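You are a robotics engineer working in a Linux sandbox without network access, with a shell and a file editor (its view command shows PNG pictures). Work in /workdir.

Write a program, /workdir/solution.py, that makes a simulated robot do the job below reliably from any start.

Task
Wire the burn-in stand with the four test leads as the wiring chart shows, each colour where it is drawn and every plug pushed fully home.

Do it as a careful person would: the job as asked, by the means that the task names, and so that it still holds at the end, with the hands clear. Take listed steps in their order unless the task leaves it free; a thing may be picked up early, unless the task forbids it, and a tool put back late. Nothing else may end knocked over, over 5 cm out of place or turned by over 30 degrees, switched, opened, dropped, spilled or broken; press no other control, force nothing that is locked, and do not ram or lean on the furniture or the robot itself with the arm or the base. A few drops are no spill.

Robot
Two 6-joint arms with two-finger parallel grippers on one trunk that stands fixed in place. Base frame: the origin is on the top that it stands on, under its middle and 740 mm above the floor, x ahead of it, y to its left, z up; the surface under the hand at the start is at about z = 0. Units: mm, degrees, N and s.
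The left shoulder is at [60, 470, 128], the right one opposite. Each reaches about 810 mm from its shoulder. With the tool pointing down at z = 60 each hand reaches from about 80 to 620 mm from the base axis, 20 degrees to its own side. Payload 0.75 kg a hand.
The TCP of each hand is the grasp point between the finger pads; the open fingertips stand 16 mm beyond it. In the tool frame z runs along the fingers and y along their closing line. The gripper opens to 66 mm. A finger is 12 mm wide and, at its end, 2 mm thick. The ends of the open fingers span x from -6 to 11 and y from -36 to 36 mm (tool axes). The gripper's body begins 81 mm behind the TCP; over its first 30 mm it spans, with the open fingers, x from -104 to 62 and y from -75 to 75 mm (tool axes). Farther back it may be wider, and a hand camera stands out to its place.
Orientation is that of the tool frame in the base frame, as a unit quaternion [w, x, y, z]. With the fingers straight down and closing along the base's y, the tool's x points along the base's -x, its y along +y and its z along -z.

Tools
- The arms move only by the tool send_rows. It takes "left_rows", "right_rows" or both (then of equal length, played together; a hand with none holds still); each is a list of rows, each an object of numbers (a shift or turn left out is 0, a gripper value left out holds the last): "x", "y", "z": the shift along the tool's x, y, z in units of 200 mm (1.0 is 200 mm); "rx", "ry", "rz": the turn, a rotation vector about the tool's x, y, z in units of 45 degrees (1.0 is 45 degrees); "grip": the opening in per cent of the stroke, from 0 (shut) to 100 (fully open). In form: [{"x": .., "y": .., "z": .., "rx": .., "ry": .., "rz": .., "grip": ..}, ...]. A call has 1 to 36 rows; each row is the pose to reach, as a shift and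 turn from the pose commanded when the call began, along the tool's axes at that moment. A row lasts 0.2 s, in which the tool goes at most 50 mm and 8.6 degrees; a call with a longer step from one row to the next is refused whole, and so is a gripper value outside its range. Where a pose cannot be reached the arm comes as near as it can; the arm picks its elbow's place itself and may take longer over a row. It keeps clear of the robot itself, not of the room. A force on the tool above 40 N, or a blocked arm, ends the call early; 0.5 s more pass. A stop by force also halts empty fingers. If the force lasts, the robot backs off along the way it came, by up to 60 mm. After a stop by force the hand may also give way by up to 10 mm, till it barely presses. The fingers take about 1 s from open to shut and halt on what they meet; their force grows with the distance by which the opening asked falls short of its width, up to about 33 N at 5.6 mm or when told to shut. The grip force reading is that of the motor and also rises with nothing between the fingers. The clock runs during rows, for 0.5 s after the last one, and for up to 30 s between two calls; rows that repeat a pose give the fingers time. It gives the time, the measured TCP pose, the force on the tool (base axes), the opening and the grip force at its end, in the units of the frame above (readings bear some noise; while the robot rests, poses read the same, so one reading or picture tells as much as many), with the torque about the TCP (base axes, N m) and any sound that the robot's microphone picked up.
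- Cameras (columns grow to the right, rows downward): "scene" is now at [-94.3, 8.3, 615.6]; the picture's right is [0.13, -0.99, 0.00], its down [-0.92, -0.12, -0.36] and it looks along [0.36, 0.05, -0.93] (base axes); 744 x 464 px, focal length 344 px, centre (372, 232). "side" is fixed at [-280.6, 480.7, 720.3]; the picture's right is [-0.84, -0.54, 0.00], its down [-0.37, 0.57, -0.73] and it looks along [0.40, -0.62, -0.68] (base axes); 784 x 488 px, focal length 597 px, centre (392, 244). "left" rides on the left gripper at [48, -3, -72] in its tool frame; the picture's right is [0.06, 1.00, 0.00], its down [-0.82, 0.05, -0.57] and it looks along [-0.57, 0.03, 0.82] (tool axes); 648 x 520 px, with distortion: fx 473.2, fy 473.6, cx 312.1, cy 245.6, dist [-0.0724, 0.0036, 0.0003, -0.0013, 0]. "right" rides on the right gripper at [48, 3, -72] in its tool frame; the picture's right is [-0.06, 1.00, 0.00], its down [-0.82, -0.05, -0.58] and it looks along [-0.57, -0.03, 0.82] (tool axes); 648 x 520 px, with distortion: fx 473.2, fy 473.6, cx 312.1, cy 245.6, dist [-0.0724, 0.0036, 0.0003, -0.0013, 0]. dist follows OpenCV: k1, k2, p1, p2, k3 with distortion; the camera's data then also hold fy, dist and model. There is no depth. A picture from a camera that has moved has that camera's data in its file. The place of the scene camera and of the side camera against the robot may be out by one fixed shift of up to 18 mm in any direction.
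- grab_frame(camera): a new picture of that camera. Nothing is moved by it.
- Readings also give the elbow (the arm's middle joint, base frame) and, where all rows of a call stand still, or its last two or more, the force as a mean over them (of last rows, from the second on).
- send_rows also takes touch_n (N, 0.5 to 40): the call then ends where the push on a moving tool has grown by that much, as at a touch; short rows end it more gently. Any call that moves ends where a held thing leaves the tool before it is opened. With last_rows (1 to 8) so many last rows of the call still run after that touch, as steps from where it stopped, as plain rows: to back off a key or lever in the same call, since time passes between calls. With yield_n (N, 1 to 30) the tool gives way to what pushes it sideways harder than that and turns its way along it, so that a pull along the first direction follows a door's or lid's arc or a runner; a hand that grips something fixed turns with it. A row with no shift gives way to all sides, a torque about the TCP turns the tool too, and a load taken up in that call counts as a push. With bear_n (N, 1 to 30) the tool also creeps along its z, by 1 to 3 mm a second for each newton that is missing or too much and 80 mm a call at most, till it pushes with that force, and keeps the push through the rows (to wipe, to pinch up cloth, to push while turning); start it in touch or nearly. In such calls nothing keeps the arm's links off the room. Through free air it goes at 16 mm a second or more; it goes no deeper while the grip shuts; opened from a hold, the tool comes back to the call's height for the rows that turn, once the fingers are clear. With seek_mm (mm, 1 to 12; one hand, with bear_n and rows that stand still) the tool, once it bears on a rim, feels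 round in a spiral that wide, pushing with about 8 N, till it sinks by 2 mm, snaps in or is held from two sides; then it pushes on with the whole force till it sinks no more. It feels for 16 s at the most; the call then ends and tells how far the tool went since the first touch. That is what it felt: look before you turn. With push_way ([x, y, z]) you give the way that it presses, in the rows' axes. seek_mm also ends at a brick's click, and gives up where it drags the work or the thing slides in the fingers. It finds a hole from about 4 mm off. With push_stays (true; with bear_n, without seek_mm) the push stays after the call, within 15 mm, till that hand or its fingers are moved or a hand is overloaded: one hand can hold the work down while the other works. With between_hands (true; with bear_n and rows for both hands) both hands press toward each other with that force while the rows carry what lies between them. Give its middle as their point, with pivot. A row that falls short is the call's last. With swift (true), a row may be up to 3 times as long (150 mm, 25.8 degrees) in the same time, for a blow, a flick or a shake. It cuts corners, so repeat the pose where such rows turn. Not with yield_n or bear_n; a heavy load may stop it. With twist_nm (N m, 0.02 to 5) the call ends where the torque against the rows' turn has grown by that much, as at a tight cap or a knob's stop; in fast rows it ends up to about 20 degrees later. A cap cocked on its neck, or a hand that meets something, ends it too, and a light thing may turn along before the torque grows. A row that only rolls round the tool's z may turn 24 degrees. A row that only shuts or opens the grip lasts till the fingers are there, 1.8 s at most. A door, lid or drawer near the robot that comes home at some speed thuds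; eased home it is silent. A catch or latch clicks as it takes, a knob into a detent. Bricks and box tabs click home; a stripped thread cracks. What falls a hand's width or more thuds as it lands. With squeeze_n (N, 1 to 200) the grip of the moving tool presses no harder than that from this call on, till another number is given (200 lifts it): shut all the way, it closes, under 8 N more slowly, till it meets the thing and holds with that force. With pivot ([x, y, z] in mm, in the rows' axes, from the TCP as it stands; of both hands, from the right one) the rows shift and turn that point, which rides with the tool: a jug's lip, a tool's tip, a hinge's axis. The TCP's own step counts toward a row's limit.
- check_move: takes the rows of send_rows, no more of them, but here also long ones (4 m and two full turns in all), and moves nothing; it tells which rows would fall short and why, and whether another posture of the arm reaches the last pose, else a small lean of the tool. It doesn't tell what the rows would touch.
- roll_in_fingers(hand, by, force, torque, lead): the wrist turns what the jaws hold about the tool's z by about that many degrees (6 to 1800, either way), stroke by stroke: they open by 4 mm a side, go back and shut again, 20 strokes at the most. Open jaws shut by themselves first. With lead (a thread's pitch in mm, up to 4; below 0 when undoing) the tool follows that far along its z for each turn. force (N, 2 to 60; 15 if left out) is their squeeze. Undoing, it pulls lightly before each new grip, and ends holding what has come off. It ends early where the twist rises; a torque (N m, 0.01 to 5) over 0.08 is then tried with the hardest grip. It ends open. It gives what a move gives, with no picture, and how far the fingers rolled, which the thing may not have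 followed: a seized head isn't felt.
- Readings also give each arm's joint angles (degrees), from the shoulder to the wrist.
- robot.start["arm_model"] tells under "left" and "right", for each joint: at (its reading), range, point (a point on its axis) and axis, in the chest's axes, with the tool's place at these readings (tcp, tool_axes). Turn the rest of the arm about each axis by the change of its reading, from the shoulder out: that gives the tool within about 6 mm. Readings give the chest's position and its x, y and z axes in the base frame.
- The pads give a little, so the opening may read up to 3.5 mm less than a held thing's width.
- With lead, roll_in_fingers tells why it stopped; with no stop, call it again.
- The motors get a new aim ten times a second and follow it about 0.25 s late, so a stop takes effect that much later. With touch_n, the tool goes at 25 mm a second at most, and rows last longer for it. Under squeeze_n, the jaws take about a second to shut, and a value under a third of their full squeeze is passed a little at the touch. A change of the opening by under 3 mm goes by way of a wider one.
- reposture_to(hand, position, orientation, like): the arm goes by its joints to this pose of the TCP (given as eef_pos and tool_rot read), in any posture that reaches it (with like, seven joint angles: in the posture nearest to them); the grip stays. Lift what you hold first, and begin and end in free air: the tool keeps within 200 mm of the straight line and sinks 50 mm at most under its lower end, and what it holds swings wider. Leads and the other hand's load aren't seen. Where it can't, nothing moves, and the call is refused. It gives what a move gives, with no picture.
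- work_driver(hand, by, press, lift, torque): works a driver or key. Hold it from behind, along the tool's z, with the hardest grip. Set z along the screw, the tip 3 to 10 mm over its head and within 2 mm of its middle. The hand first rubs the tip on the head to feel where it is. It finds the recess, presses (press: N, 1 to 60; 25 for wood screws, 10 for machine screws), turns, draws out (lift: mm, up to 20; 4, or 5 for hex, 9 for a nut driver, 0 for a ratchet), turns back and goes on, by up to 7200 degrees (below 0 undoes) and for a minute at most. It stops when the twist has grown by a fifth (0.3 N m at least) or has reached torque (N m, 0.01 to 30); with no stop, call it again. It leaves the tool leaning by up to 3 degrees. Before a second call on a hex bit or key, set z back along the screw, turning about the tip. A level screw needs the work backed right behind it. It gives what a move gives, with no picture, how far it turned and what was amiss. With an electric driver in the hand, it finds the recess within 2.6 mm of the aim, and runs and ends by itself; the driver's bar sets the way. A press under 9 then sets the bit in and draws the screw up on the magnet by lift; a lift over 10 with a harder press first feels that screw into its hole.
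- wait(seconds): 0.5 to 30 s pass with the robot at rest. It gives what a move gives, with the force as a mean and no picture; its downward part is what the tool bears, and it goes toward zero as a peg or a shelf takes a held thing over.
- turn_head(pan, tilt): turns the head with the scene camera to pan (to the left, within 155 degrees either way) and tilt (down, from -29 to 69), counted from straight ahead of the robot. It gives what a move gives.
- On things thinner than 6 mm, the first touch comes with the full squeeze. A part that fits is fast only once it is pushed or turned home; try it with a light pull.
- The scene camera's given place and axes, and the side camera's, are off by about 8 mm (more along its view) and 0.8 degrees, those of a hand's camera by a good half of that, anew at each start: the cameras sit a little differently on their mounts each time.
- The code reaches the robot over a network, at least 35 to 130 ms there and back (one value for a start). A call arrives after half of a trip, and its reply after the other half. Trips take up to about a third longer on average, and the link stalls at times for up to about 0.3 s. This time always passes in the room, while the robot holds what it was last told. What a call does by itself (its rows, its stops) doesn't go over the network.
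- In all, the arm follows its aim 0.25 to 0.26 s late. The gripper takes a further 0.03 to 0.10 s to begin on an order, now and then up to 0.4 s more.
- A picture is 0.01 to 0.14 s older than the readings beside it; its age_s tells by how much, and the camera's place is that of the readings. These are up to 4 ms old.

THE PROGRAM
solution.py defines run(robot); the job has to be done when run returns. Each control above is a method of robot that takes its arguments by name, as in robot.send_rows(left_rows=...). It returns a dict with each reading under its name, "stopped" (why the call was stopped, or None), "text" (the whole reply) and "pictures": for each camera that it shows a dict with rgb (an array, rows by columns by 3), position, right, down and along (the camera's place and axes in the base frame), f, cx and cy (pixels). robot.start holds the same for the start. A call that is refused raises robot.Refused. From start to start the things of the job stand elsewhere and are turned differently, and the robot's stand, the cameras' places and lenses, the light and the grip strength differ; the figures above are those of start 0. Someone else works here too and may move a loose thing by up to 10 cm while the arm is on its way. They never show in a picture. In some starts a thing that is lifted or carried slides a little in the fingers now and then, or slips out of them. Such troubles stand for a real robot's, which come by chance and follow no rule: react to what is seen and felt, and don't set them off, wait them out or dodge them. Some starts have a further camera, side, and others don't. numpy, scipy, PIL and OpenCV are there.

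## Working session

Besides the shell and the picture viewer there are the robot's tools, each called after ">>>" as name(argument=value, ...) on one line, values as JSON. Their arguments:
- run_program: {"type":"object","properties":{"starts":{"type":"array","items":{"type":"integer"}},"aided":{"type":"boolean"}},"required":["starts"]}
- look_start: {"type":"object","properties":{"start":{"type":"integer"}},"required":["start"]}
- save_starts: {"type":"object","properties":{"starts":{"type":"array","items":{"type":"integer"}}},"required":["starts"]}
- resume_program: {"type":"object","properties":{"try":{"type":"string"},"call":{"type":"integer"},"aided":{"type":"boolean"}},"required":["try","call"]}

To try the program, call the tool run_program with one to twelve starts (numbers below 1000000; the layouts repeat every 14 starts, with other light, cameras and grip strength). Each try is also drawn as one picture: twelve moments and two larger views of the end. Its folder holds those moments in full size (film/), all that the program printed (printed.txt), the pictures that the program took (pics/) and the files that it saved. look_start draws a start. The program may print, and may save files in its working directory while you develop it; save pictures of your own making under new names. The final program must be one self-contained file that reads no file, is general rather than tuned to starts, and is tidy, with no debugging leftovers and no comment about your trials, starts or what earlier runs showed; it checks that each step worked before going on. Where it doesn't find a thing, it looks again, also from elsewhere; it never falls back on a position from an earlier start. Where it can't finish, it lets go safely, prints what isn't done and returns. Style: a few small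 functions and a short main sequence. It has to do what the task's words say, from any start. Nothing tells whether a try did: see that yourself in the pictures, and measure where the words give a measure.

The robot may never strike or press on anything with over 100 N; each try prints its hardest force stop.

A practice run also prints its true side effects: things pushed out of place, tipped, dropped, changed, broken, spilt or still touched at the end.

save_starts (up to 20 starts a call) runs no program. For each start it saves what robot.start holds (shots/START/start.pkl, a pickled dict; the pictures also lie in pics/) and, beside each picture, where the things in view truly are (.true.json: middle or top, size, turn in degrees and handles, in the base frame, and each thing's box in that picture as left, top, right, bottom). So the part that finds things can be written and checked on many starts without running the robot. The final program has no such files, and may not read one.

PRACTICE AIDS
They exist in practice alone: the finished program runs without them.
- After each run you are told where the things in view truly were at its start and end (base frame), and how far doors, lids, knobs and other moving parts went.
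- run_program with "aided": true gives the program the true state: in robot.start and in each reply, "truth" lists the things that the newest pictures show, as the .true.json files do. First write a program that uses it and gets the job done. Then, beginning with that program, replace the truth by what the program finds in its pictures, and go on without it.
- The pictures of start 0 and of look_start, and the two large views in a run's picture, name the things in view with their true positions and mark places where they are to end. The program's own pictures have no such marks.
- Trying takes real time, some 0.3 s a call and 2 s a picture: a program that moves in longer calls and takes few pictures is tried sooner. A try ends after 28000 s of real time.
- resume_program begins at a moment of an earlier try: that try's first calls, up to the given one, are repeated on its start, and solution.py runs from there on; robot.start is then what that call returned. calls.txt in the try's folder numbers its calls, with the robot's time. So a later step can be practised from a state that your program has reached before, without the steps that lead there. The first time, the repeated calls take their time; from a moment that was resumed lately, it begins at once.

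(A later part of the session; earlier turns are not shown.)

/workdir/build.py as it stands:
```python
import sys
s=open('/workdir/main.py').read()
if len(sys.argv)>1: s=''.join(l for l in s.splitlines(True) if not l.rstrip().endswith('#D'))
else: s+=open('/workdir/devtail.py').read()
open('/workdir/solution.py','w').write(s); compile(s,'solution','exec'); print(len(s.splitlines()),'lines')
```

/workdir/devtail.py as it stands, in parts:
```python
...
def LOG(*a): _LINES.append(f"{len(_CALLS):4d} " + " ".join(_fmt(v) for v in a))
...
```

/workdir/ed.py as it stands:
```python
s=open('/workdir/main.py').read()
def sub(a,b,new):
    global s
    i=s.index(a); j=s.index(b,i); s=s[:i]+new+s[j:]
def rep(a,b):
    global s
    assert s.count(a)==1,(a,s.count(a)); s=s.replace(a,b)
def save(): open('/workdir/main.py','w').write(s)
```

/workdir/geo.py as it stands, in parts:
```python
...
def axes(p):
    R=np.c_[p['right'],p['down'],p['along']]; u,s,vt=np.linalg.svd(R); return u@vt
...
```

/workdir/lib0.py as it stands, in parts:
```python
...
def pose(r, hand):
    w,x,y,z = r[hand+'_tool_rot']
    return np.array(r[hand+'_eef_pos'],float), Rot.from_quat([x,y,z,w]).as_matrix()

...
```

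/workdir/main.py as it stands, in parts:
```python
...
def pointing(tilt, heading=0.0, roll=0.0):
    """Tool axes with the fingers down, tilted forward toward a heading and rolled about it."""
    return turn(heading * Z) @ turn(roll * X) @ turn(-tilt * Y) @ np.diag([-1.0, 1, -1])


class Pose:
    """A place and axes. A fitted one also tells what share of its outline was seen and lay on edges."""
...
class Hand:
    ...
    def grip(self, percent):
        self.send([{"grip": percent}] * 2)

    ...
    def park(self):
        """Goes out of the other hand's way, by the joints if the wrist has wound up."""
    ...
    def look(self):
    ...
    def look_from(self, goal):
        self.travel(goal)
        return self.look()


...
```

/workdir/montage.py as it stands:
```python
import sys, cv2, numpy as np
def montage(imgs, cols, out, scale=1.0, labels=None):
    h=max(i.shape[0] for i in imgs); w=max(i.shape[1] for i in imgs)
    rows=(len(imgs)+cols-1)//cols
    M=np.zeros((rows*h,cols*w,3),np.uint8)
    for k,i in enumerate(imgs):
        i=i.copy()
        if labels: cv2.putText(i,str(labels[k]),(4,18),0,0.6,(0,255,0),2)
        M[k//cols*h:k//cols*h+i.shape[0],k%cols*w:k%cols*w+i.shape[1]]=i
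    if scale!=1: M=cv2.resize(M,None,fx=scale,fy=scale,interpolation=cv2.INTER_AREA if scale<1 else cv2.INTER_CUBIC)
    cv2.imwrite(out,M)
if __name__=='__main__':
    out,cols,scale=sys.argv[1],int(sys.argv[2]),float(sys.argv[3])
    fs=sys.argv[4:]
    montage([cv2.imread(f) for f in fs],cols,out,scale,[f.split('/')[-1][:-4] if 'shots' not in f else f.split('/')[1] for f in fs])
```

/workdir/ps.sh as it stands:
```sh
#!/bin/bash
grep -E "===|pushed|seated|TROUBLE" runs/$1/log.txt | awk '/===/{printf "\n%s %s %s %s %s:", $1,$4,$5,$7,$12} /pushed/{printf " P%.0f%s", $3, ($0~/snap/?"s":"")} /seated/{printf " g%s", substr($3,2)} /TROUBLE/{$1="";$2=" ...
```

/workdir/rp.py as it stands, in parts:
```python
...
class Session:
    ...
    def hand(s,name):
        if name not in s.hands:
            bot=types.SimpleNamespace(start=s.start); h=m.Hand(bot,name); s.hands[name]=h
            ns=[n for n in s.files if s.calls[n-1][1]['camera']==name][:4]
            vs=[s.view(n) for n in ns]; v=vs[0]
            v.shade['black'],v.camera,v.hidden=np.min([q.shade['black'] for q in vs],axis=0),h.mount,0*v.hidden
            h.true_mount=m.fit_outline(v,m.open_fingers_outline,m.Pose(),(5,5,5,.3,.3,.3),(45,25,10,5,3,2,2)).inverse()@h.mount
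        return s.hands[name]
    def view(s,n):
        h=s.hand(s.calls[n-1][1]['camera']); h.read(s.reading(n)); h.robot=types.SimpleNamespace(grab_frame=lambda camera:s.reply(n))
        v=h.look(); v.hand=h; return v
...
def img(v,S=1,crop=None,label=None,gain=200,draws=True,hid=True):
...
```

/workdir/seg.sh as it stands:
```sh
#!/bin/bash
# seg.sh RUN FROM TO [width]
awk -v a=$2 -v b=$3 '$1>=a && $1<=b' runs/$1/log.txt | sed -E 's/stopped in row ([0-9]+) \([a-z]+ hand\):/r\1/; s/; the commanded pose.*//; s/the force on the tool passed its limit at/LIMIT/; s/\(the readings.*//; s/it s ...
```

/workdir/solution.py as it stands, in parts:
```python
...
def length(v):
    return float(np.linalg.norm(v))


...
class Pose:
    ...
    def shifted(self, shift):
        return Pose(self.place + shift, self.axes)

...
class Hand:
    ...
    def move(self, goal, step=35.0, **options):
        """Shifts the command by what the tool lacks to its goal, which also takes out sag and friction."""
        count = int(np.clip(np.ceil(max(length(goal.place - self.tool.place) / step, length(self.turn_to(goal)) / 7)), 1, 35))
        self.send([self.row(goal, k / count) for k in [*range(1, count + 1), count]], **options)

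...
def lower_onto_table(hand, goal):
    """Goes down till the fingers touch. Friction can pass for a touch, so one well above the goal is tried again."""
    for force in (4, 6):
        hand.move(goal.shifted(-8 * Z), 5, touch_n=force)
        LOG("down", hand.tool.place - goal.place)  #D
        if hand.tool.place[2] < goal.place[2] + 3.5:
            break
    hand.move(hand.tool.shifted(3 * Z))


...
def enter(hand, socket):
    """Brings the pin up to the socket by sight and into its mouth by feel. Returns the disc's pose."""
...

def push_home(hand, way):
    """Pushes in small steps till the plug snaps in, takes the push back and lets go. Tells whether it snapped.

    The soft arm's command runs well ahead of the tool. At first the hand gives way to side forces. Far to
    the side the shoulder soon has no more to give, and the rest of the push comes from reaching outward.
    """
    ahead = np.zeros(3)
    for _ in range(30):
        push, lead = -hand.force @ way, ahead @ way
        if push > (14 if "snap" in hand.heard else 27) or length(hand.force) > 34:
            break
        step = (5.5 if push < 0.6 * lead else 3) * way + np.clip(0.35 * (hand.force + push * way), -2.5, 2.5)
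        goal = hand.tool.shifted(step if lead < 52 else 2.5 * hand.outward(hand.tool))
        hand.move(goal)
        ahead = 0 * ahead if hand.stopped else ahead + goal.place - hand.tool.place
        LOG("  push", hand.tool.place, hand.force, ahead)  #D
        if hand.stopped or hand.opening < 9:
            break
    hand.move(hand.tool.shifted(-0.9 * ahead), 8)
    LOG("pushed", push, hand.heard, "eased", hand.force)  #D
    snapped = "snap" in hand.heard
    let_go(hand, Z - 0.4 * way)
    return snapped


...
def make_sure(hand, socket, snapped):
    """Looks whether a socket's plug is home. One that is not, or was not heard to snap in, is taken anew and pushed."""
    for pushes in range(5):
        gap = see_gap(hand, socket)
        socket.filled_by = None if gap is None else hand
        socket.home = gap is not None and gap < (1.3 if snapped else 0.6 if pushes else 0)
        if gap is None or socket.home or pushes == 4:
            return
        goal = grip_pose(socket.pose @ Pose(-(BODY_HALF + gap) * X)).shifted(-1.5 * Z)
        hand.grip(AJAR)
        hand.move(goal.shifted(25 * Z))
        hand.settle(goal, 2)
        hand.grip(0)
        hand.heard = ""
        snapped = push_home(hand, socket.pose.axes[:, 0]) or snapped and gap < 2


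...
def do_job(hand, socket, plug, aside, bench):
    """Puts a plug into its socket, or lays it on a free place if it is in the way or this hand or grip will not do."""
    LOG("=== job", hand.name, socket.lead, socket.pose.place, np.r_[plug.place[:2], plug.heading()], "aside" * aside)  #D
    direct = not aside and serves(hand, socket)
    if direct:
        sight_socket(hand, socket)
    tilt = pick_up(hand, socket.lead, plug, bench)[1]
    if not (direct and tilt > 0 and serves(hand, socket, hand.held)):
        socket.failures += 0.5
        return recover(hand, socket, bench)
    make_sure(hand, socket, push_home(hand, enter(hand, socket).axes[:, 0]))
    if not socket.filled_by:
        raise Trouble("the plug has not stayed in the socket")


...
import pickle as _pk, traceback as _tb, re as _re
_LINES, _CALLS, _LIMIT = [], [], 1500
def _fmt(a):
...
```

View /workdir/v/a.png

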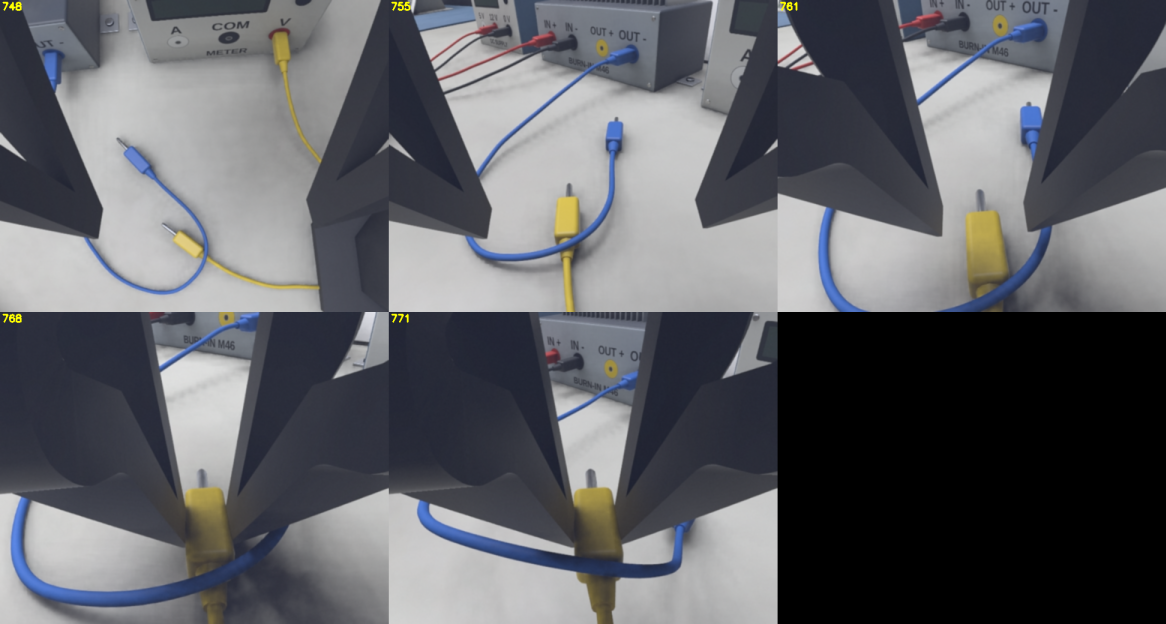

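```bash
cd /workdir && cat > edit7.py <<'E'
from ed import *
rep('''hand.move(goal.shifted(-8 * Z), 5, touch_n=force)''','''hand.move(goal.shifted(-8 * Z), 3, touch_n=force)''')
rep('''def push_home(hand, way):''','''def push_home(hand, way, most):''')
rep('''(14 if "snap" in hand.heard else 27) or length(hand.force) > 34:''','''(14 if "snap" in hand.heard else most) or length(hand.force) > most + 6:''')
rep('''push_home(hand, socket.pose.axes[:, 0]) or''','''push_home(hand, socket.pose.axes[:, 0], 28) or''')
rep('''push_home(hand, enter(hand, socket).axes[:, 0]))''','''push_home(hand, enter(hand, socket).axes[:, 0], 24))''')
save()
E
python3 edit7.py; cat > rnd.py <<'E'

_RNG = np.random.default_rng(11)
def next_job(bench):
    pairs = [(s, p, False) for s, p in bench.pairs().items() if s.failures < 7]
    return min(pairs, key=lambda pair: _RNG.random() + 0.3 * pair[0].failures, default=None)
E
python3 build.py; cat rnd.py >> solution.py; sed -i 's/_LINES, _CALLS, _LIMIT = \[\], \[\], 1500/_LINES, _CALLS, _LIMIT = [], [], 1700/' solution.py
```

```text
1147 lines
```

>>> run_program(starts=[182,183,184,186,188,190,192,195], aided=true)

```text
start 182: the program ran to its end; ended at 729 s after 672 calls; force stops 0; side effects: none; picture: runs/034_start182/film.png
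truly, at the start (base frame, mm): black test lead middle [-8.0, 187.0, 3.0]; black plug middle [118.0, 217.0, 7.0], turned -92.0 degrees; black plug middle [116.0, 147.0, 7.0], turned -92.0 degrees; red test lead middle [109.0, -100.0, 3.0]; red plug middle [190.0, 2.0, 7.0], turned -54.0 degrees; red plug middle [232.0, -55.0, 7.0], turned -54.0 degrees; blue test lead middle [70.0, -202.0, 3.0]; blue plug middle [188.0, -141.0, 7.0], turned -77.0 degrees; blue plug middle [196.0, -208.0, 7.0], turned -81.0 degrees; yellow test lead middle [99.0, -275.0, 4.0]; yellow plug middle [223.0, -260.0, 7.0], turned -98.0 degrees; yellow plug middle [221.0, -328.0, 7.0], turned -102.0 degrees; wiring chart middle [531.0, -139.0, 133.0], turned -93.0 degrees
truly, at the end (base frame, mm): black test lead middle [251.0, 119.0, 35.0]; black plug middle [278.0, 150.0, 38.0], turned 93.0 degrees; black plug middle [279.0, -22.0, 38.0], turned -90.0 degrees; red test lead middle [161.0, 114.0, 18.0]; red plug middle [279.0, 200.0, 38.0], turned -90.0 degrees; red plug middle [279.0, 25.0, 38.0], turned -90.0 degrees; blue test lead middle [161.0, -216.0, 16.0]; blue plug middle [278.0, -125.0, 38.0], turned -90.0 degrees; blue plug middle [279.0, -300.0, 38.0], turned -90.0 degrees; yellow test lead middle [176.0, -214.0, 21.0]; yellow plug middle [279.0, -78.0, 38.0], turned -90.0 degrees; yellow plug middle [279.0, -350.0, 38.0], turned -90.0 degrees; wiring chart middle [531.0, -139.0, 133.0], turned -93.0 degrees

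start 183: the program ran to its end; ended at 676 s after 622 calls; force stops 0; side effects: none; picture: runs/034_start183/film.png
truly, at the start (base frame, mm): black test lead middle [17.0, 273.0, 3.0]; black plug middle [146.0, 296.0, 7.0], turned -96.0 degrees; black plug middle [139.0, 226.0, 7.0], turned -96.0 degrees; red test lead middle [97.0, 183.0, 3.0]; red plug middle [229.0, 180.0, 7.0], turned -110.0 degrees; red plug middle [205.0, 114.0, 7.0], turned -110.0 degrees; blue test lead middle [71.0, -121.0, 3.0]; blue plug middle [185.0, -59.0, 7.0], turned -77.0 degrees; blue plug middle [201.0, -127.0, 7.0], turned -77.0 degrees; yellow test lead middle [84.0, -279.0, 3.0]; yellow plug middle [188.0, -201.0, 7.0], turned -69.0 degrees; yellow plug middle [213.0, -266.0, 7.0], turned -69.0 degrees; wiring chart middle [514.0, -23.0, 133.0], turned -88.0 degrees
truly, at the end (base frame, mm): black test lead middle [162.0, 175.0, 18.0]; black plug middle [279.0, 250.0, 38.0], turned -90.0 degrees; black plug middle [279.0, 78.0, 38.0], turned -90.0 degrees; red test lead middle [163.0, 199.0, 20.0]; red plug middle [279.0, 300.0, 38.0], turned -90.0 degrees; red plug middle [279.0, 125.0, 38.0], turned -90.0 degrees; blue test lead middle [161.0, -117.0, 16.0]; blue plug middle [278.0, -25.0, 38.0], turned -90.0 degrees; blue plug middle [279.0, -200.0, 38.0], turned -90.0 degrees; yellow test lead middle [176.0, -114.0, 21.0]; yellow plug middle [279.0, 22.0, 38.0], turned -90.0 degrees; yellow plug middle [279.0, -250.0, 38.0], turned -90.0 degrees

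start 184: the program ran to its end; ended at 743 s after 651 calls; force stops 0; side effects: none; picture: runs/034_start184/film.png
truly, at the start (base frame, mm): black test lead middle [-8.0, 153.0, 3.0]; black plug middle [97.0, 229.0, 7.0], turned -70.0 degrees; black plug middle [122.0, 163.0, 7.0], turned -70.0 degrees; red test lead middle [116.0, 196.0, 6.0]; red plug middle [246.0, 192.0, 7.0], turned -109.0 degrees; red plug middle [223.0, 126.0, 7.0], turned -109.0 degrees; blue test lead middle [74.0, -82.0, 3.0]; blue plug middle [202.0, -56.0, 7.0], turned -94.0 degrees; blue plug middle [197.0, -126.0, 7.0], turned -94.0 degrees; yellow test lead middle [103.0, -219.0, 3.0]; yellow plug middle [232.0, -227.0, 7.0], turned -109.0 degrees; yellow plug middle [209.0, -293.0, 7.0], turned -109.0 degrees; wiring chart middle [524.0, 49.0, 133.0], turned -89.0 degrees
truly, at the end (base frame, mm): black test lead middle [162.0, 176.0, 20.0]; black plug middle [279.0, 250.0, 38.0], turned -90.0 degrees; black plug middle [278.0, 78.0, 38.0], turned -90.0 degrees; red test lead middle [161.0, 205.0, 18.0]; red plug middle [279.0, 300.0, 38.0], turned -90.0 degrees; red plug middle [278.0, 125.0, 38.0], turned -90.0 degrees; blue test lead middle [161.0, -118.0, 16.0]; blue plug middle [278.0, -25.0, 38.0], turned -89.0 degrees; blue plug middle [279.0, -200.0, 38.0], turned -90.0 degrees; yellow test lead middle [177.0, -115.0, 21.0]; yellow plug middle [279.0, 22.0, 38.0], turned -90.0 degrees; yellow plug middle [279.0, -250.0, 38.0], turned -90.0 degrees

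start 186: the program ran to its end; ended at 725 s after 654 calls; force stops 0; side effects: none; picture: runs/034_start186/film.png
truly, at the start (base frame, mm): black test lead middle [85.0, 307.0, 3.0]; black plug middle [215.0, 319.0, 7.0], turned -101.0 degrees; black plug middle [202.0, 250.0, 7.0], turned -101.0 degrees; red test lead middle [34.0, 86.0, 3.0]; red plug middle [160.0, 119.0, 7.0], turned -91.0 degrees; red plug middle [159.0, 49.0, 7.0], turned -91.0 degrees; blue test lead middle [102.0, -107.0, 3.0]; blue plug middle [215.0, -67.0, 7.0], turned -73.0 degrees; blue plug middle [235.0, -134.0, 7.0], turned -73.0 degrees; yellow test lead middle [-1.0, -149.0, 3.0]; yellow plug middle [126.0, -178.0, 7.0], turned -118.0 degrees; yellow plug middle [93.0, -239.0, 7.0], turned -118.0 degrees; wiring chart middle [527.0, 29.0, 133.0], turned -92.0 degrees
truly, at the end (base frame, mm): black test lead middle [161.0, 164.0, 18.0]; black plug middle [279.0, 250.0, 38.0], turned -89.0 degrees; black plug middle [279.0, 78.0, 38.0], turned -90.0 degrees; red test lead middle [162.0, 211.0, 16.0]; red plug middle [279.0, 300.0, 38.0], turned -90.0 degrees; red plug middle [279.0, 125.0, 38.0], turned -90.0 degrees; blue test lead middle [162.0, -104.0, 16.0]; blue plug middle [279.0, -25.0, 38.0], turned -90.0 degrees; blue plug middle [279.0, -200.0, 38.0], turned -90.0 degrees; yellow test lead middle [176.0, -113.0, 21.0]; yellow plug middle [279.0, 22.0, 38.0], turned -90.0 degrees; yellow plug middle [279.0, -250.0, 38.0], turned -90.0 degrees

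start 188: the program ran to its end; ended at 717 s after 638 calls; force stops 0; side effects: none; picture: runs/034_start188/film.png
truly, at the start (base frame, mm): black test lead middle [76.0, 275.0, 3.0]; black plug middle [202.0, 310.0, 7.0], turned -90.0 degrees; black plug middle [202.0, 240.0, 7.0], turned -90.0 degrees; red test lead middle [69.0, 85.0, 3.0]; red plug middle [198.0, 102.0, 7.0], turned -98.0 degrees; red plug middle [189.0, 33.0, 7.0], turned -98.0 degrees; blue test lead middle [108.0, -106.0, 3.0]; blue plug middle [202.0, -17.0, 7.0], turned -62.0 degrees; blue plug middle [235.0, -79.0, 7.0], turned -62.0 degrees; yellow test lead middle [19.0, -278.0, 3.0]; yellow plug middle [132.0, -214.0, 7.0], turned -76.0 degrees; yellow plug middle [149.0, -282.0, 7.0], turned -76.0 degrees; wiring chart middle [528.0, 78.0, 133.0], turned -91.0 degrees
truly, at the end (base frame, mm): black test lead middle [160.0, 165.0, 18.0]; black plug middle [279.0, 250.0, 38.0], turned -90.0 degrees; black plug middle [278.0, 78.0, 38.0], turned -90.0 degrees; red test lead middle [161.0, 212.0, 18.0]; red plug middle [279.0, 300.0, 38.0], turned -90.0 degrees; red plug middle [279.0, 125.0, 38.0], turned -90.0 degrees; blue test lead middle [161.0, -113.0, 17.0]; blue plug middle [279.0, -25.0, 38.0], turned -90.0 degrees; blue plug middle [279.0, -200.0, 38.0], turned -90.0 degrees; yellow test lead middle [206.0, -110.0, 33.0]; yellow plug middle [279.0, 22.0, 38.0], turned -90.0 degrees; yellow plug middle [279.0, -250.0, 38.0], turned -90.0 degrees

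start 190: the program ran to its end; ended at 1112 s after 1025 calls; force stops 13, the hardest at 62 N; side effects: burn yellow lead is still touched; picture: runs/034_start190/film.png
truly, at the start (base frame, mm): black test lead middle [101.0, 299.0, 3.0]; black plug middle [218.0, 356.0, 7.0], turned -80.0 degrees; black plug middle [231.0, 287.0, 7.0], turned -80.0 degrees; red test lead middle [27.0, 108.0, 4.0]; red plug middle [156.0, 88.0, 7.0], turned -114.0 degrees; red plug middle [127.0, 24.0, 7.0], turned -115.0 degrees; blue test lead middle [93.0, 50.0, 3.0]; blue plug middle [223.0, 38.0, 7.0], turned -111.0 degrees; blue plug middle [198.0, -27.0, 7.0], turned -111.0 degrees; yellow test lead middle [45.0, -116.0, 3.0]; yellow plug middle [168.0, -157.0, 7.0], turned -124.0 degrees; yellow plug middle [129.0, -215.0, 7.0], turned -124.0 degrees; wiring chart middle [523.0, 89.0, 133.0], turned -92.0 degrees
truly, at the end (base frame, mm): black test lead middle [161.0, 165.0, 17.0]; black plug middle [279.0, 250.0, 38.0], turned -90.0 degrees; black plug middle [279.0, 78.0, 38.0], turned -90.0 degrees; red test lead middle [161.0, 213.0, 18.0]; red plug middle [279.0, 300.0, 38.0], turned -90.0 degrees; red plug middle [279.0, 125.0, 38.0], turned -90.0 degrees; blue test lead middle [162.0, -124.0, 23.0]; blue plug middle [279.0, -25.0, 38.0], turned -90.0 degrees; blue plug middle [279.0, -200.0, 38.0], turned -90.0 degrees; yellow test lead middle [266.0, -359.0, 187.0]; yellow plug middle [269.0, -406.0, 199.0], turned -140.0 degrees; yellow plug middle [279.0, -251.0, 39.0], turned -88.0 degrees
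Not done: no yellow plug is home in coloured socket 5 from the left

start 192: the program ran to its end; ended at 718 s after 699 calls; force stops 0; side effects: none; picture: runs/034_start192/film.png
truly, at the start (base frame, mm): black test lead middle [21.0, 173.0, 3.0]; black plug middle [124.0, 252.0, 7.0], turned -68.0 degrees; black plug middle [150.0, 188.0, 7.0], turned -68.0 degrees; red test lead middle [123.0, 78.0, 3.0]; red plug middle [245.0, 124.0, 7.0], turned -85.0 degrees; red plug middle [251.0, 55.0, 7.0], turned -85.0 degrees; blue test lead middle [76.0, -202.0, 3.0]; blue plug middle [200.0, -163.0, 7.0], turned -88.0 degrees; blue plug middle [203.0, -233.0, 7.0], turned -88.0 degrees; yellow test lead middle [0.0, -287.0, 3.0]; yellow plug middle [129.0, -267.0, 7.0], turned -97.0 degrees; yellow plug middle [120.0, -337.0, 7.0], turned -97.0 degrees; wiring chart middle [540.0, -4.0, 133.0], turned -90.0 degrees
truly, at the end (base frame, mm): black test lead middle [161.0, 75.0, 19.0]; black plug middle [279.0, 150.0, 38.0], turned -90.0 degrees; black plug middle [279.0, -22.0, 38.0], turned -90.0 degrees; red test lead middle [163.0, 100.0, 20.0]; red plug middle [279.0, 200.0, 38.0], turned -90.0 degrees; red plug middle [279.0, 25.0, 38.0], turned -90.0 degrees; blue test lead middle [162.0, -216.0, 16.0]; blue plug middle [279.0, -125.0, 38.0], turned -90.0 degrees; blue plug middle [279.0, -300.0, 38.0], turned -90.0 degrees; yellow test lead middle [177.0, -214.0, 21.0]; yellow plug middle [279.0, -78.0, 38.0], turned -90.0 degrees; yellow plug middle [279.0, -350.0, 38.0], turned -90.0 degrees

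start 195: the program ran to its end; ended at 717 s after 712 calls; force stops 0; side effects: none; picture: runs/034_start195/film.png
truly, at the start (base frame, mm): black test lead middle [103.0, 302.0, 3.0]; black plug middle [216.0, 366.0, 7.0], turned -76.0 degrees; black plug middle [233.0, 299.0, 7.0], turned -76.0 degrees; red test lead middle [120.0, 63.0, 3.0]; red plug middle [240.0, 113.0, 7.0], turned -83.0 degrees; red plug middle [249.0, 43.0, 7.0], turned -83.0 degrees; blue test lead middle [41.0, -70.0, 4.0]; blue plug middle [153.0, 0.0, 7.0], turned -73.0 degrees; blue plug middle [169.0, -66.0, 7.0], turned -76.0 degrees; yellow test lead middle [10.0, -157.0, 4.0]; yellow plug middle [135.0, -128.0, 7.0], turned -93.0 degrees; yellow plug middle [134.0, -197.0, 7.0], turned -93.0 degrees; wiring chart middle [530.0, 45.0, 133.0], turned -91.0 degrees
truly, at the end (base frame, mm): black test lead middle [169.0, 160.0, 15.0]; black plug middle [279.0, 250.0, 38.0], turned -90.0 degrees; black plug middle [278.0, 78.0, 38.0], turned -90.0 degrees; red test lead middle [161.0, 214.0, 19.0]; red plug middle [279.0, 300.0, 38.0], turned -90.0 degrees; red plug middle [279.0, 125.0, 38.0], turned -91.0 degrees; blue test lead middle [161.0, -114.0, 19.0]; blue plug middle [279.0, -25.0, 38.0], turned -90.0 degrees; blue plug middle [279.0, -200.0, 38.0], turned -90.0 degrees; yellow test lead middle [177.0, -114.0, 18.0]; yellow plug middle [278.0, 22.0, 38.0], turned -90.0 degrees; yellow plug middle [279.0, -250.0, 38.0], turned -90.0 degrees
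```

```bash
cd /workdir; ./ps.sh 034_start182; ./ps.sh 034_start190
```

```text
92 right yellow -363.5 : P20s g-0.7
145 left black -30.0 : P14s g0.4
205 right yellow -85.1 : P19s g0.4
261 left red 192.8 : P25 g-5.9 P19s g-0.3
355 left black 141.2 : P18s g-0.2
425 right blue -312.0 : P19s g-0.1
478 right blue -132.8 : P19s g-0.5
545 left red 16.6 : P14s g0.6 g-0.6 g-0.2 g0.5 g-0.2 g-0.3 g0.4 g-0.4 g0.0 g-0.5

89 right yellow -247.1 : P14s g-0.8
141 left black 74.8 : P16s g0.1
197 right yellow 18.6 : P15s g0.7
257 left red 297.2 : P15s g-0.4
320 left black 247.1 : P16s g0.5
374 right blue -194.6 : !  the plug has slipped out of the fingers
445 right blue -28.3 : P20s g-0.1
521 right blue -196.3 : P19s g1.3 g0.6
586 left red 120.9 : P15s g0.6 g-0.3 g0.3 g0.4 g3.8 g-0.0 g-0.0 g-0.0 g0.1 g0.1 g0.2 g-1.3
726 left yellow 26.2 : !  the plug is not where it was seen
849 left yellow 18.8 : !  the plug is not where it was seen
883 right yellow 18.8 : !  the socket is not in sight
919 left yellow 18.8 : !  the plug is not where it was seen g-0.3 g0.2 g0.3 g0.1 g0.0 g3.6 g0.2 g0.3 g-1.6 P31 g-0.7
```

View /workdir/runs/034_start182/film.png

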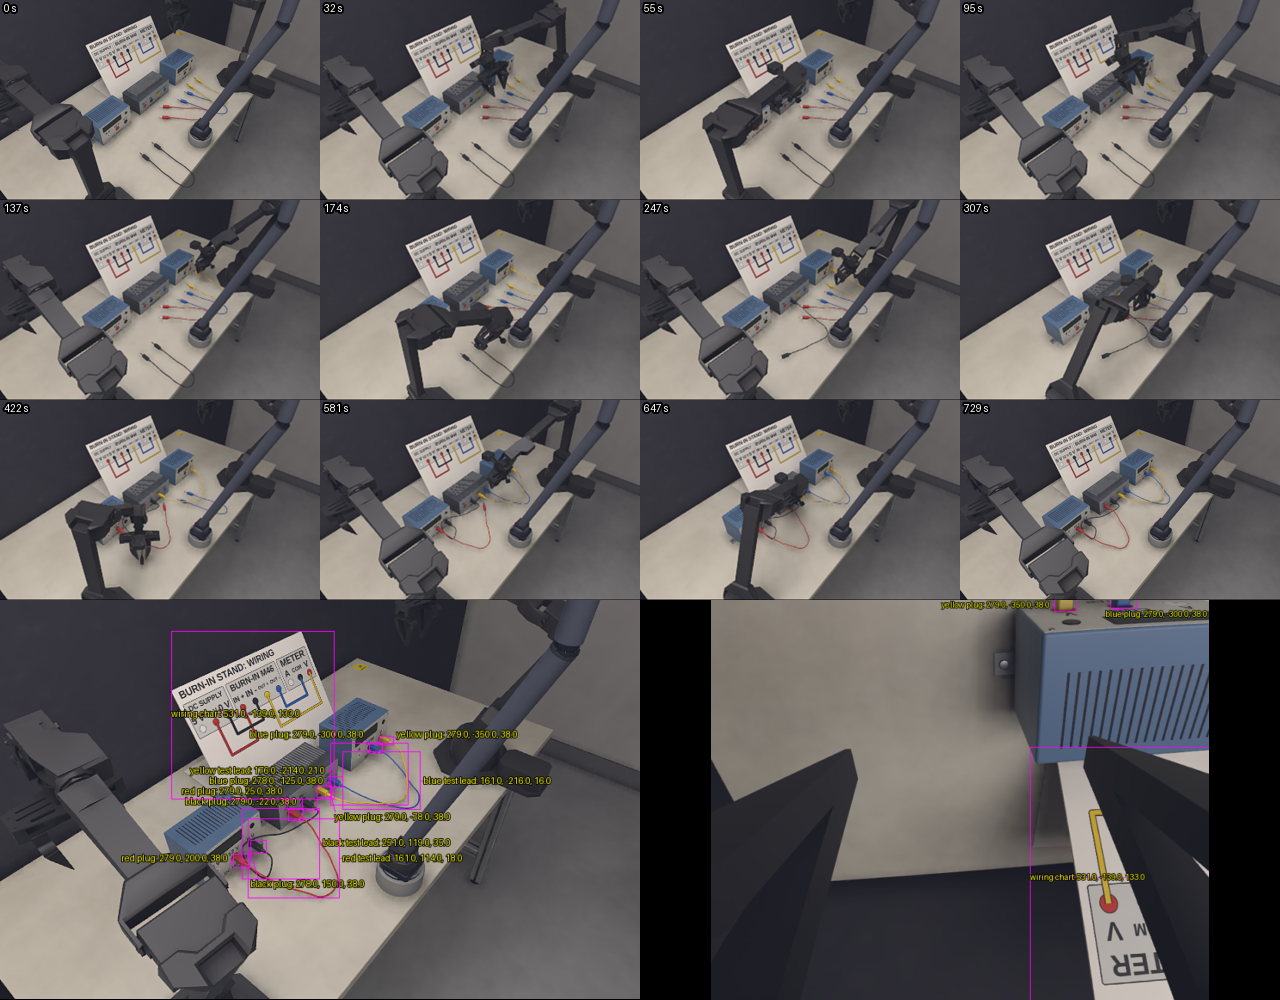

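```bash
cd /workdir && ./seg.sh 034_start182 355 392 140 | grep -v -E "  push|track"; ./seg.sh 034_start190 374 446 140 | grep -v -E "  push|track"; python3 - <<'E'
from rp import *
S=Session('034_start182')
for n in range(360,400):
    name,kw,r=S.calls[n-1]
    if name=='send_rows': print(n,np.array(r['left_eef_pos']),r['left_joint angles'][6],end='; ')
ns=[n for n in S.files if 362<n<420]; ns=ns[:4]+ns[-1:]
ims=[img(S.view(n),1,None,n,hid=False) for n in ns]
S=Session('034_start190')
ns=[n for n in S.files if 380<n<430][:7]
montage(ims+[img(S.view(n),1,None,n,hid=False) for n in ns],4,'/workdir/v/a.png',0.55)
E
```

```text
 355 === job left black [275.4 141.2 30.1] [107.5 213.1 3.6] 
 371 disc [284.3 147.0 37.4] [0.0 0.1 4.8] 1.00 1.00
 375 clutter [114.2 235.1 139.0] (0.00 0.00 0.00 0.00 0.00 0.00 0.00 0.22) 0
 376 grip (-2 21 0 0)
 379 plug far [109.7 232.2 3.4] 138.85
 381 grip (-2 21 0 0)
 383 plug near ([110.3 234.8 5.5] 138.71)
 386 down [1.5 -3.9 1.4]
 388 shut 12.00
 389 held [-3.8 0.1 15.3] [-0.1 21.2 -0.5] 0.78 0.70
 389 off [2.3 0.0 -1.9]
 392 held [-3.3 0.0 14.6] [-0.2 21.5 -0.5] 0.96 0.70
 374 === job right blue [297.5 -194.6 38.2] [199.1 -24.4 -21.7] 
 378 disc [293.1 -196.3 39.3] [0.0 -1.2 1.1] 1.00 1.00
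 384 clutter [199.9 -23.6 -22.3] (0.09 0.00 0.00 0.20 0.08 0.00 0.00 0.03) 12
 386 grip (-2 21 0 0)
 389 plug far [199.1 -23.3 3.7] -20.36
 392 grip (-2 21 0 0)
 395 plug near ([196.9 -23.7 4.8] -20.00)
 400 down [0.9 2.5 8.5]
 401 down [1.4 1.6 2.1]
 403 slid [5.6 -3.5 2.5]
 404 slid [2.3 -0.7 2.6]
 405 shut 12.50
 408 shut 12.20
 409 held [4.6 -0.3 17.8] [0.3 24.2 0.3] 0.78 0.44
 409 off [-3.4 -0.3 -7.8]
 412 shut 12.30
 413 held [-2.9 -0.3 13.9] [0.2 18.3 0.2] 0.90 0.00
 413 off [1.8 -0.3 -1.4]
 416 held [-2.7 -0.7 13.3] [0.5 19.4 0.1] 0.86 0.31
 418   . {} [215.1 -49.9 78.8] F [7.2 13.9 -7.6] 2.00 () r4 LIMIT 54 N 
 419   . {} [218.1 -54.3 76.4] F [6.7 17.4 -7.0] 2.00 () r3 LIMIT 53 N 
 419 TROUBLE the plug has slipped out of the fingers
 422   . {} [220.1 -55.5 107.6] F [6.2 11.7 -12.5] 40.00 () r3 LIMIT 40 N 
 424   . {} [219.7 -55.5 110.2] F [4.3 10.6 -11.5] 46.10 () r2 LIMIT 40 N 
 427   . {} [221.7 -55.8 120.9] F [3.4 8.7 -10.4] 65.90 () r3 LIMIT 53 N 
 428   . {} [223.0 -53.5 121.6] F [4.1 7.9 -9.7] 65.90 () r4 LIMIT 54 N 
 430   . {} [216.4 -78.4 101.2] F [4.5 8.6 -8.3] 65.90 () r3 LIMIT 40 N 
 431   . {} [216.1 -85.3 95.9] F [4.2 11.2 -9.5] 66.10 () r3 LIMIT 44 N 
 434   . {} [219.0 -79.8 109.1] F [3.6 12.2 -14.5] 66.10 () r2 LIMIT 46 N 
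 435   . {} [215.5 -92.1 91.1] F [3.0 9.8 -7.3] 65.90 () r3 LIMIT 47 N 
 436 plugs {red: ([137.3 35.0 -70.6]), blu: ([215.2 -79.4 -18.2] [224.0 39.5 -17.0])}
 439   . {} [218.4 -88.5 111.3] F [2.6 11.3 -11.6] 66.10 () r2 LIMIT 44 N 
 440   . {} [220.9 -101.0 97.4] F [3.6 12.9 -8.8] 66.10 () r3 LIMIT 44 N 
 445 === job right blue [291.8 -28.3 44.0] [224.0 39.5 -17.0] 
360 [220.1 137.6 123.1] 89.0; 361 [203.3 139.1 138.4] 90.5; 362 [198.9 141.8 109.6] 93.9; 364 [197.4 145.2 124.9] 92.3; 365 [220.  158.2 138.8] 87.5; 366 [221.  158.9  94.3] 91.4; 368 [221.6 162.  125.3] 88.3; 369 [220.6 121.3 141. ] 88.3; 370 [220.3 119.3  92.2] 92.1; 372 [219.4 121.6 122.5] 89.1; 373 [141.8 209.2 214.6] 56.7; 374 [139.4 213.1 210.4] 56.7; 377 [148.7 207.7  99.4] -158.2; 378 [147.9 206.8  80. ] -159.0; 380 [147.4 207.1  79.2] -159.0; 382 [121.7 220.6  38.5] -157.9; 384 [113.8 232.1  27.4] -157.8; 385 [113.6 230.7  30.2] -158.1; 386 [116.2 227.   17.5] -158.4; 387 [115.3 228.6  18. ] -158.4; 388 [115.4 228.5  18.1] -158.5; 390 [125.9 219.5  29.4] -159.0; 391 [125.6 220.4  79.5] -157.2; 394 [208.9 140.1  92.8] 95.2; 395 [208.  136.6  53.3] 98.6; 397 [227.6 145.   50.4] 95.9; 399 [237.3 150.   49.4] 93.9; 
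```

View /workdir/v/a.png

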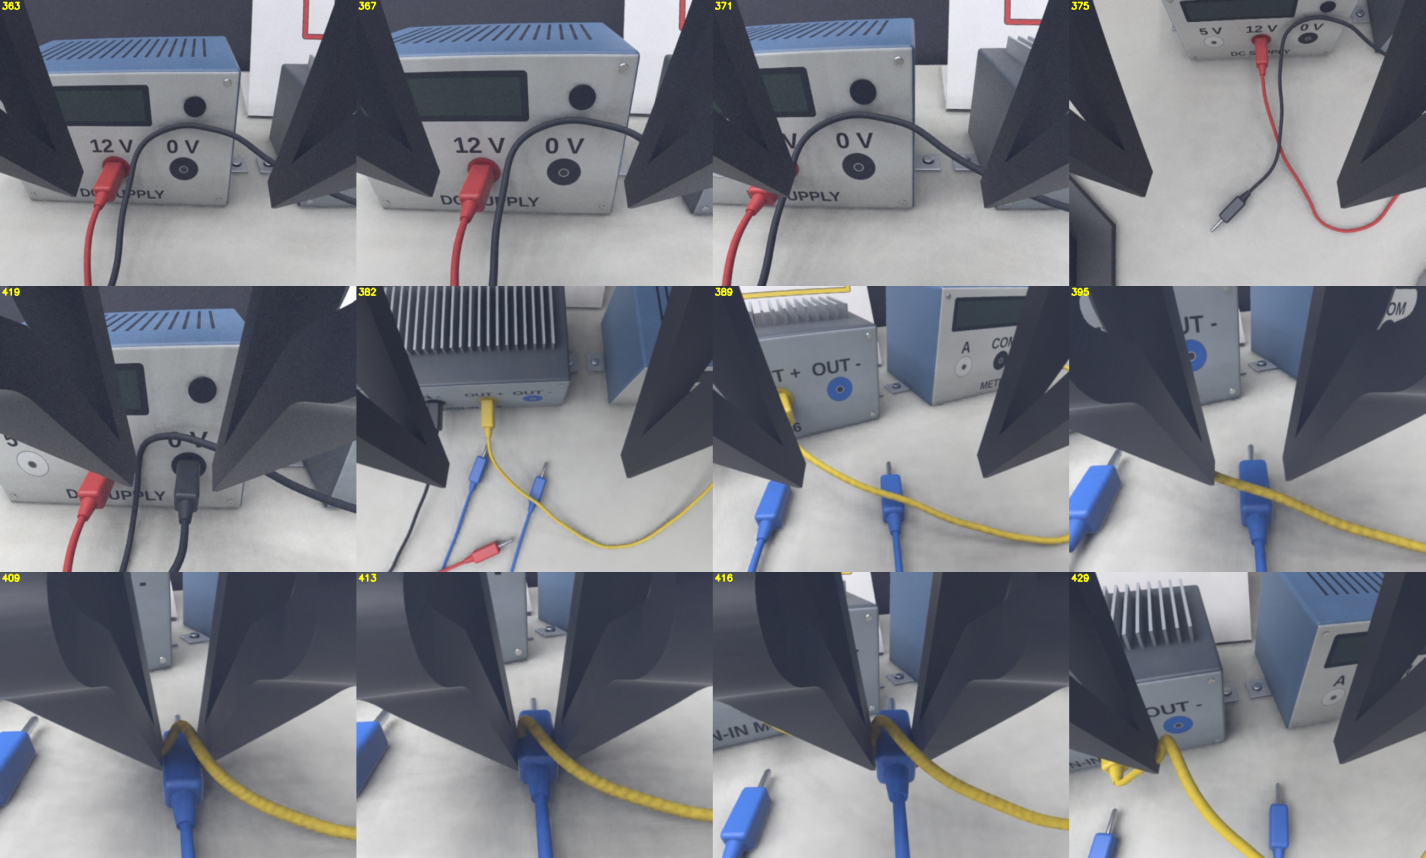

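```bash
cd /workdir && cat > e9.py <<'E'

def experiment(robot, s):
    left, hand = s.hands
    hand.grip(100)
    hand.move(hand.tool.shifted(15 * Z), 4, touch_n=6)
    LOG(hand.tool.place, hand.force)
    hand.look()
    for at, tilt, heading in (((205, 90, 60), 50, -90), ((150, 70, 60), 50, -60), ((255, 85, 70), 50, -110)):
        left.look_from(Pose(at, pointing(tilt, heading)))
    left.park()
E
python3 mkexp.py 034_start190 413 e9.py
```

```text
ok ['hands', 'hand', 'bench', 'socket', 'plug'] grab_frame
```

>>> resume_program(try="034_start190", call=413, aided=true)

```text
start 190: the program ran to its end; ended at 486 s after 15 calls; force stops 0; side effects: burn yellow lead is still touched; picture: runs/035_start190/film.png
truly, at the start (base frame, mm): black test lead middle [101.0, 299.0, 3.0]; black plug middle [218.0, 356.0, 7.0], turned -80.0 degrees; black plug middle [231.0, 287.0, 7.0], turned -80.0 degrees; red test lead middle [27.0, 108.0, 4.0]; red plug middle [156.0, 88.0, 7.0], turned -114.0 degrees; red plug middle [127.0, 24.0, 7.0], turned -115.0 degrees; blue test lead middle [93.0, 50.0, 3.0]; blue plug middle [223.0, 38.0, 7.0], turned -111.0 degrees; blue plug middle [198.0, -27.0, 7.0], turned -111.0 degrees; yellow test lead middle [45.0, -116.0, 3.0]; yellow plug middle [168.0, -157.0, 7.0], turned -124.0 degrees; yellow plug middle [129.0, -215.0, 7.0], turned -124.0 degrees; wiring chart middle [523.0, 89.0, 133.0], turned -92.0 degrees
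truly, at the end (base frame, mm): black test lead middle [162.0, 174.0, 18.0]; black plug middle [279.0, 250.0, 38.0], turned -90.0 degrees; black plug middle [279.0, 78.0, 38.0], turned -90.0 degrees; red test lead middle [126.0, 203.0, 12.0]; red plug middle [279.0, 300.0, 38.0], turned -90.0 degrees; red plug middle [131.0, 29.0, 7.0], turned -158.0 degrees; blue test lead middle [96.0, 50.0, 3.0]; blue plug middle [223.0, 38.0, 7.0], turned -111.0 degrees; blue plug middle [203.0, -28.0, 7.0], turned -112.0 degrees; yellow test lead middle [192.0, -99.0, 19.0]; yellow plug middle [279.0, 22.0, 38.0], turned -90.0 degrees; yellow plug middle [279.0, -250.0, 38.0], turned -90.0 degrees; wiring chart middle [523.0, 89.0, 133.0], turned -92.0 degrees
```

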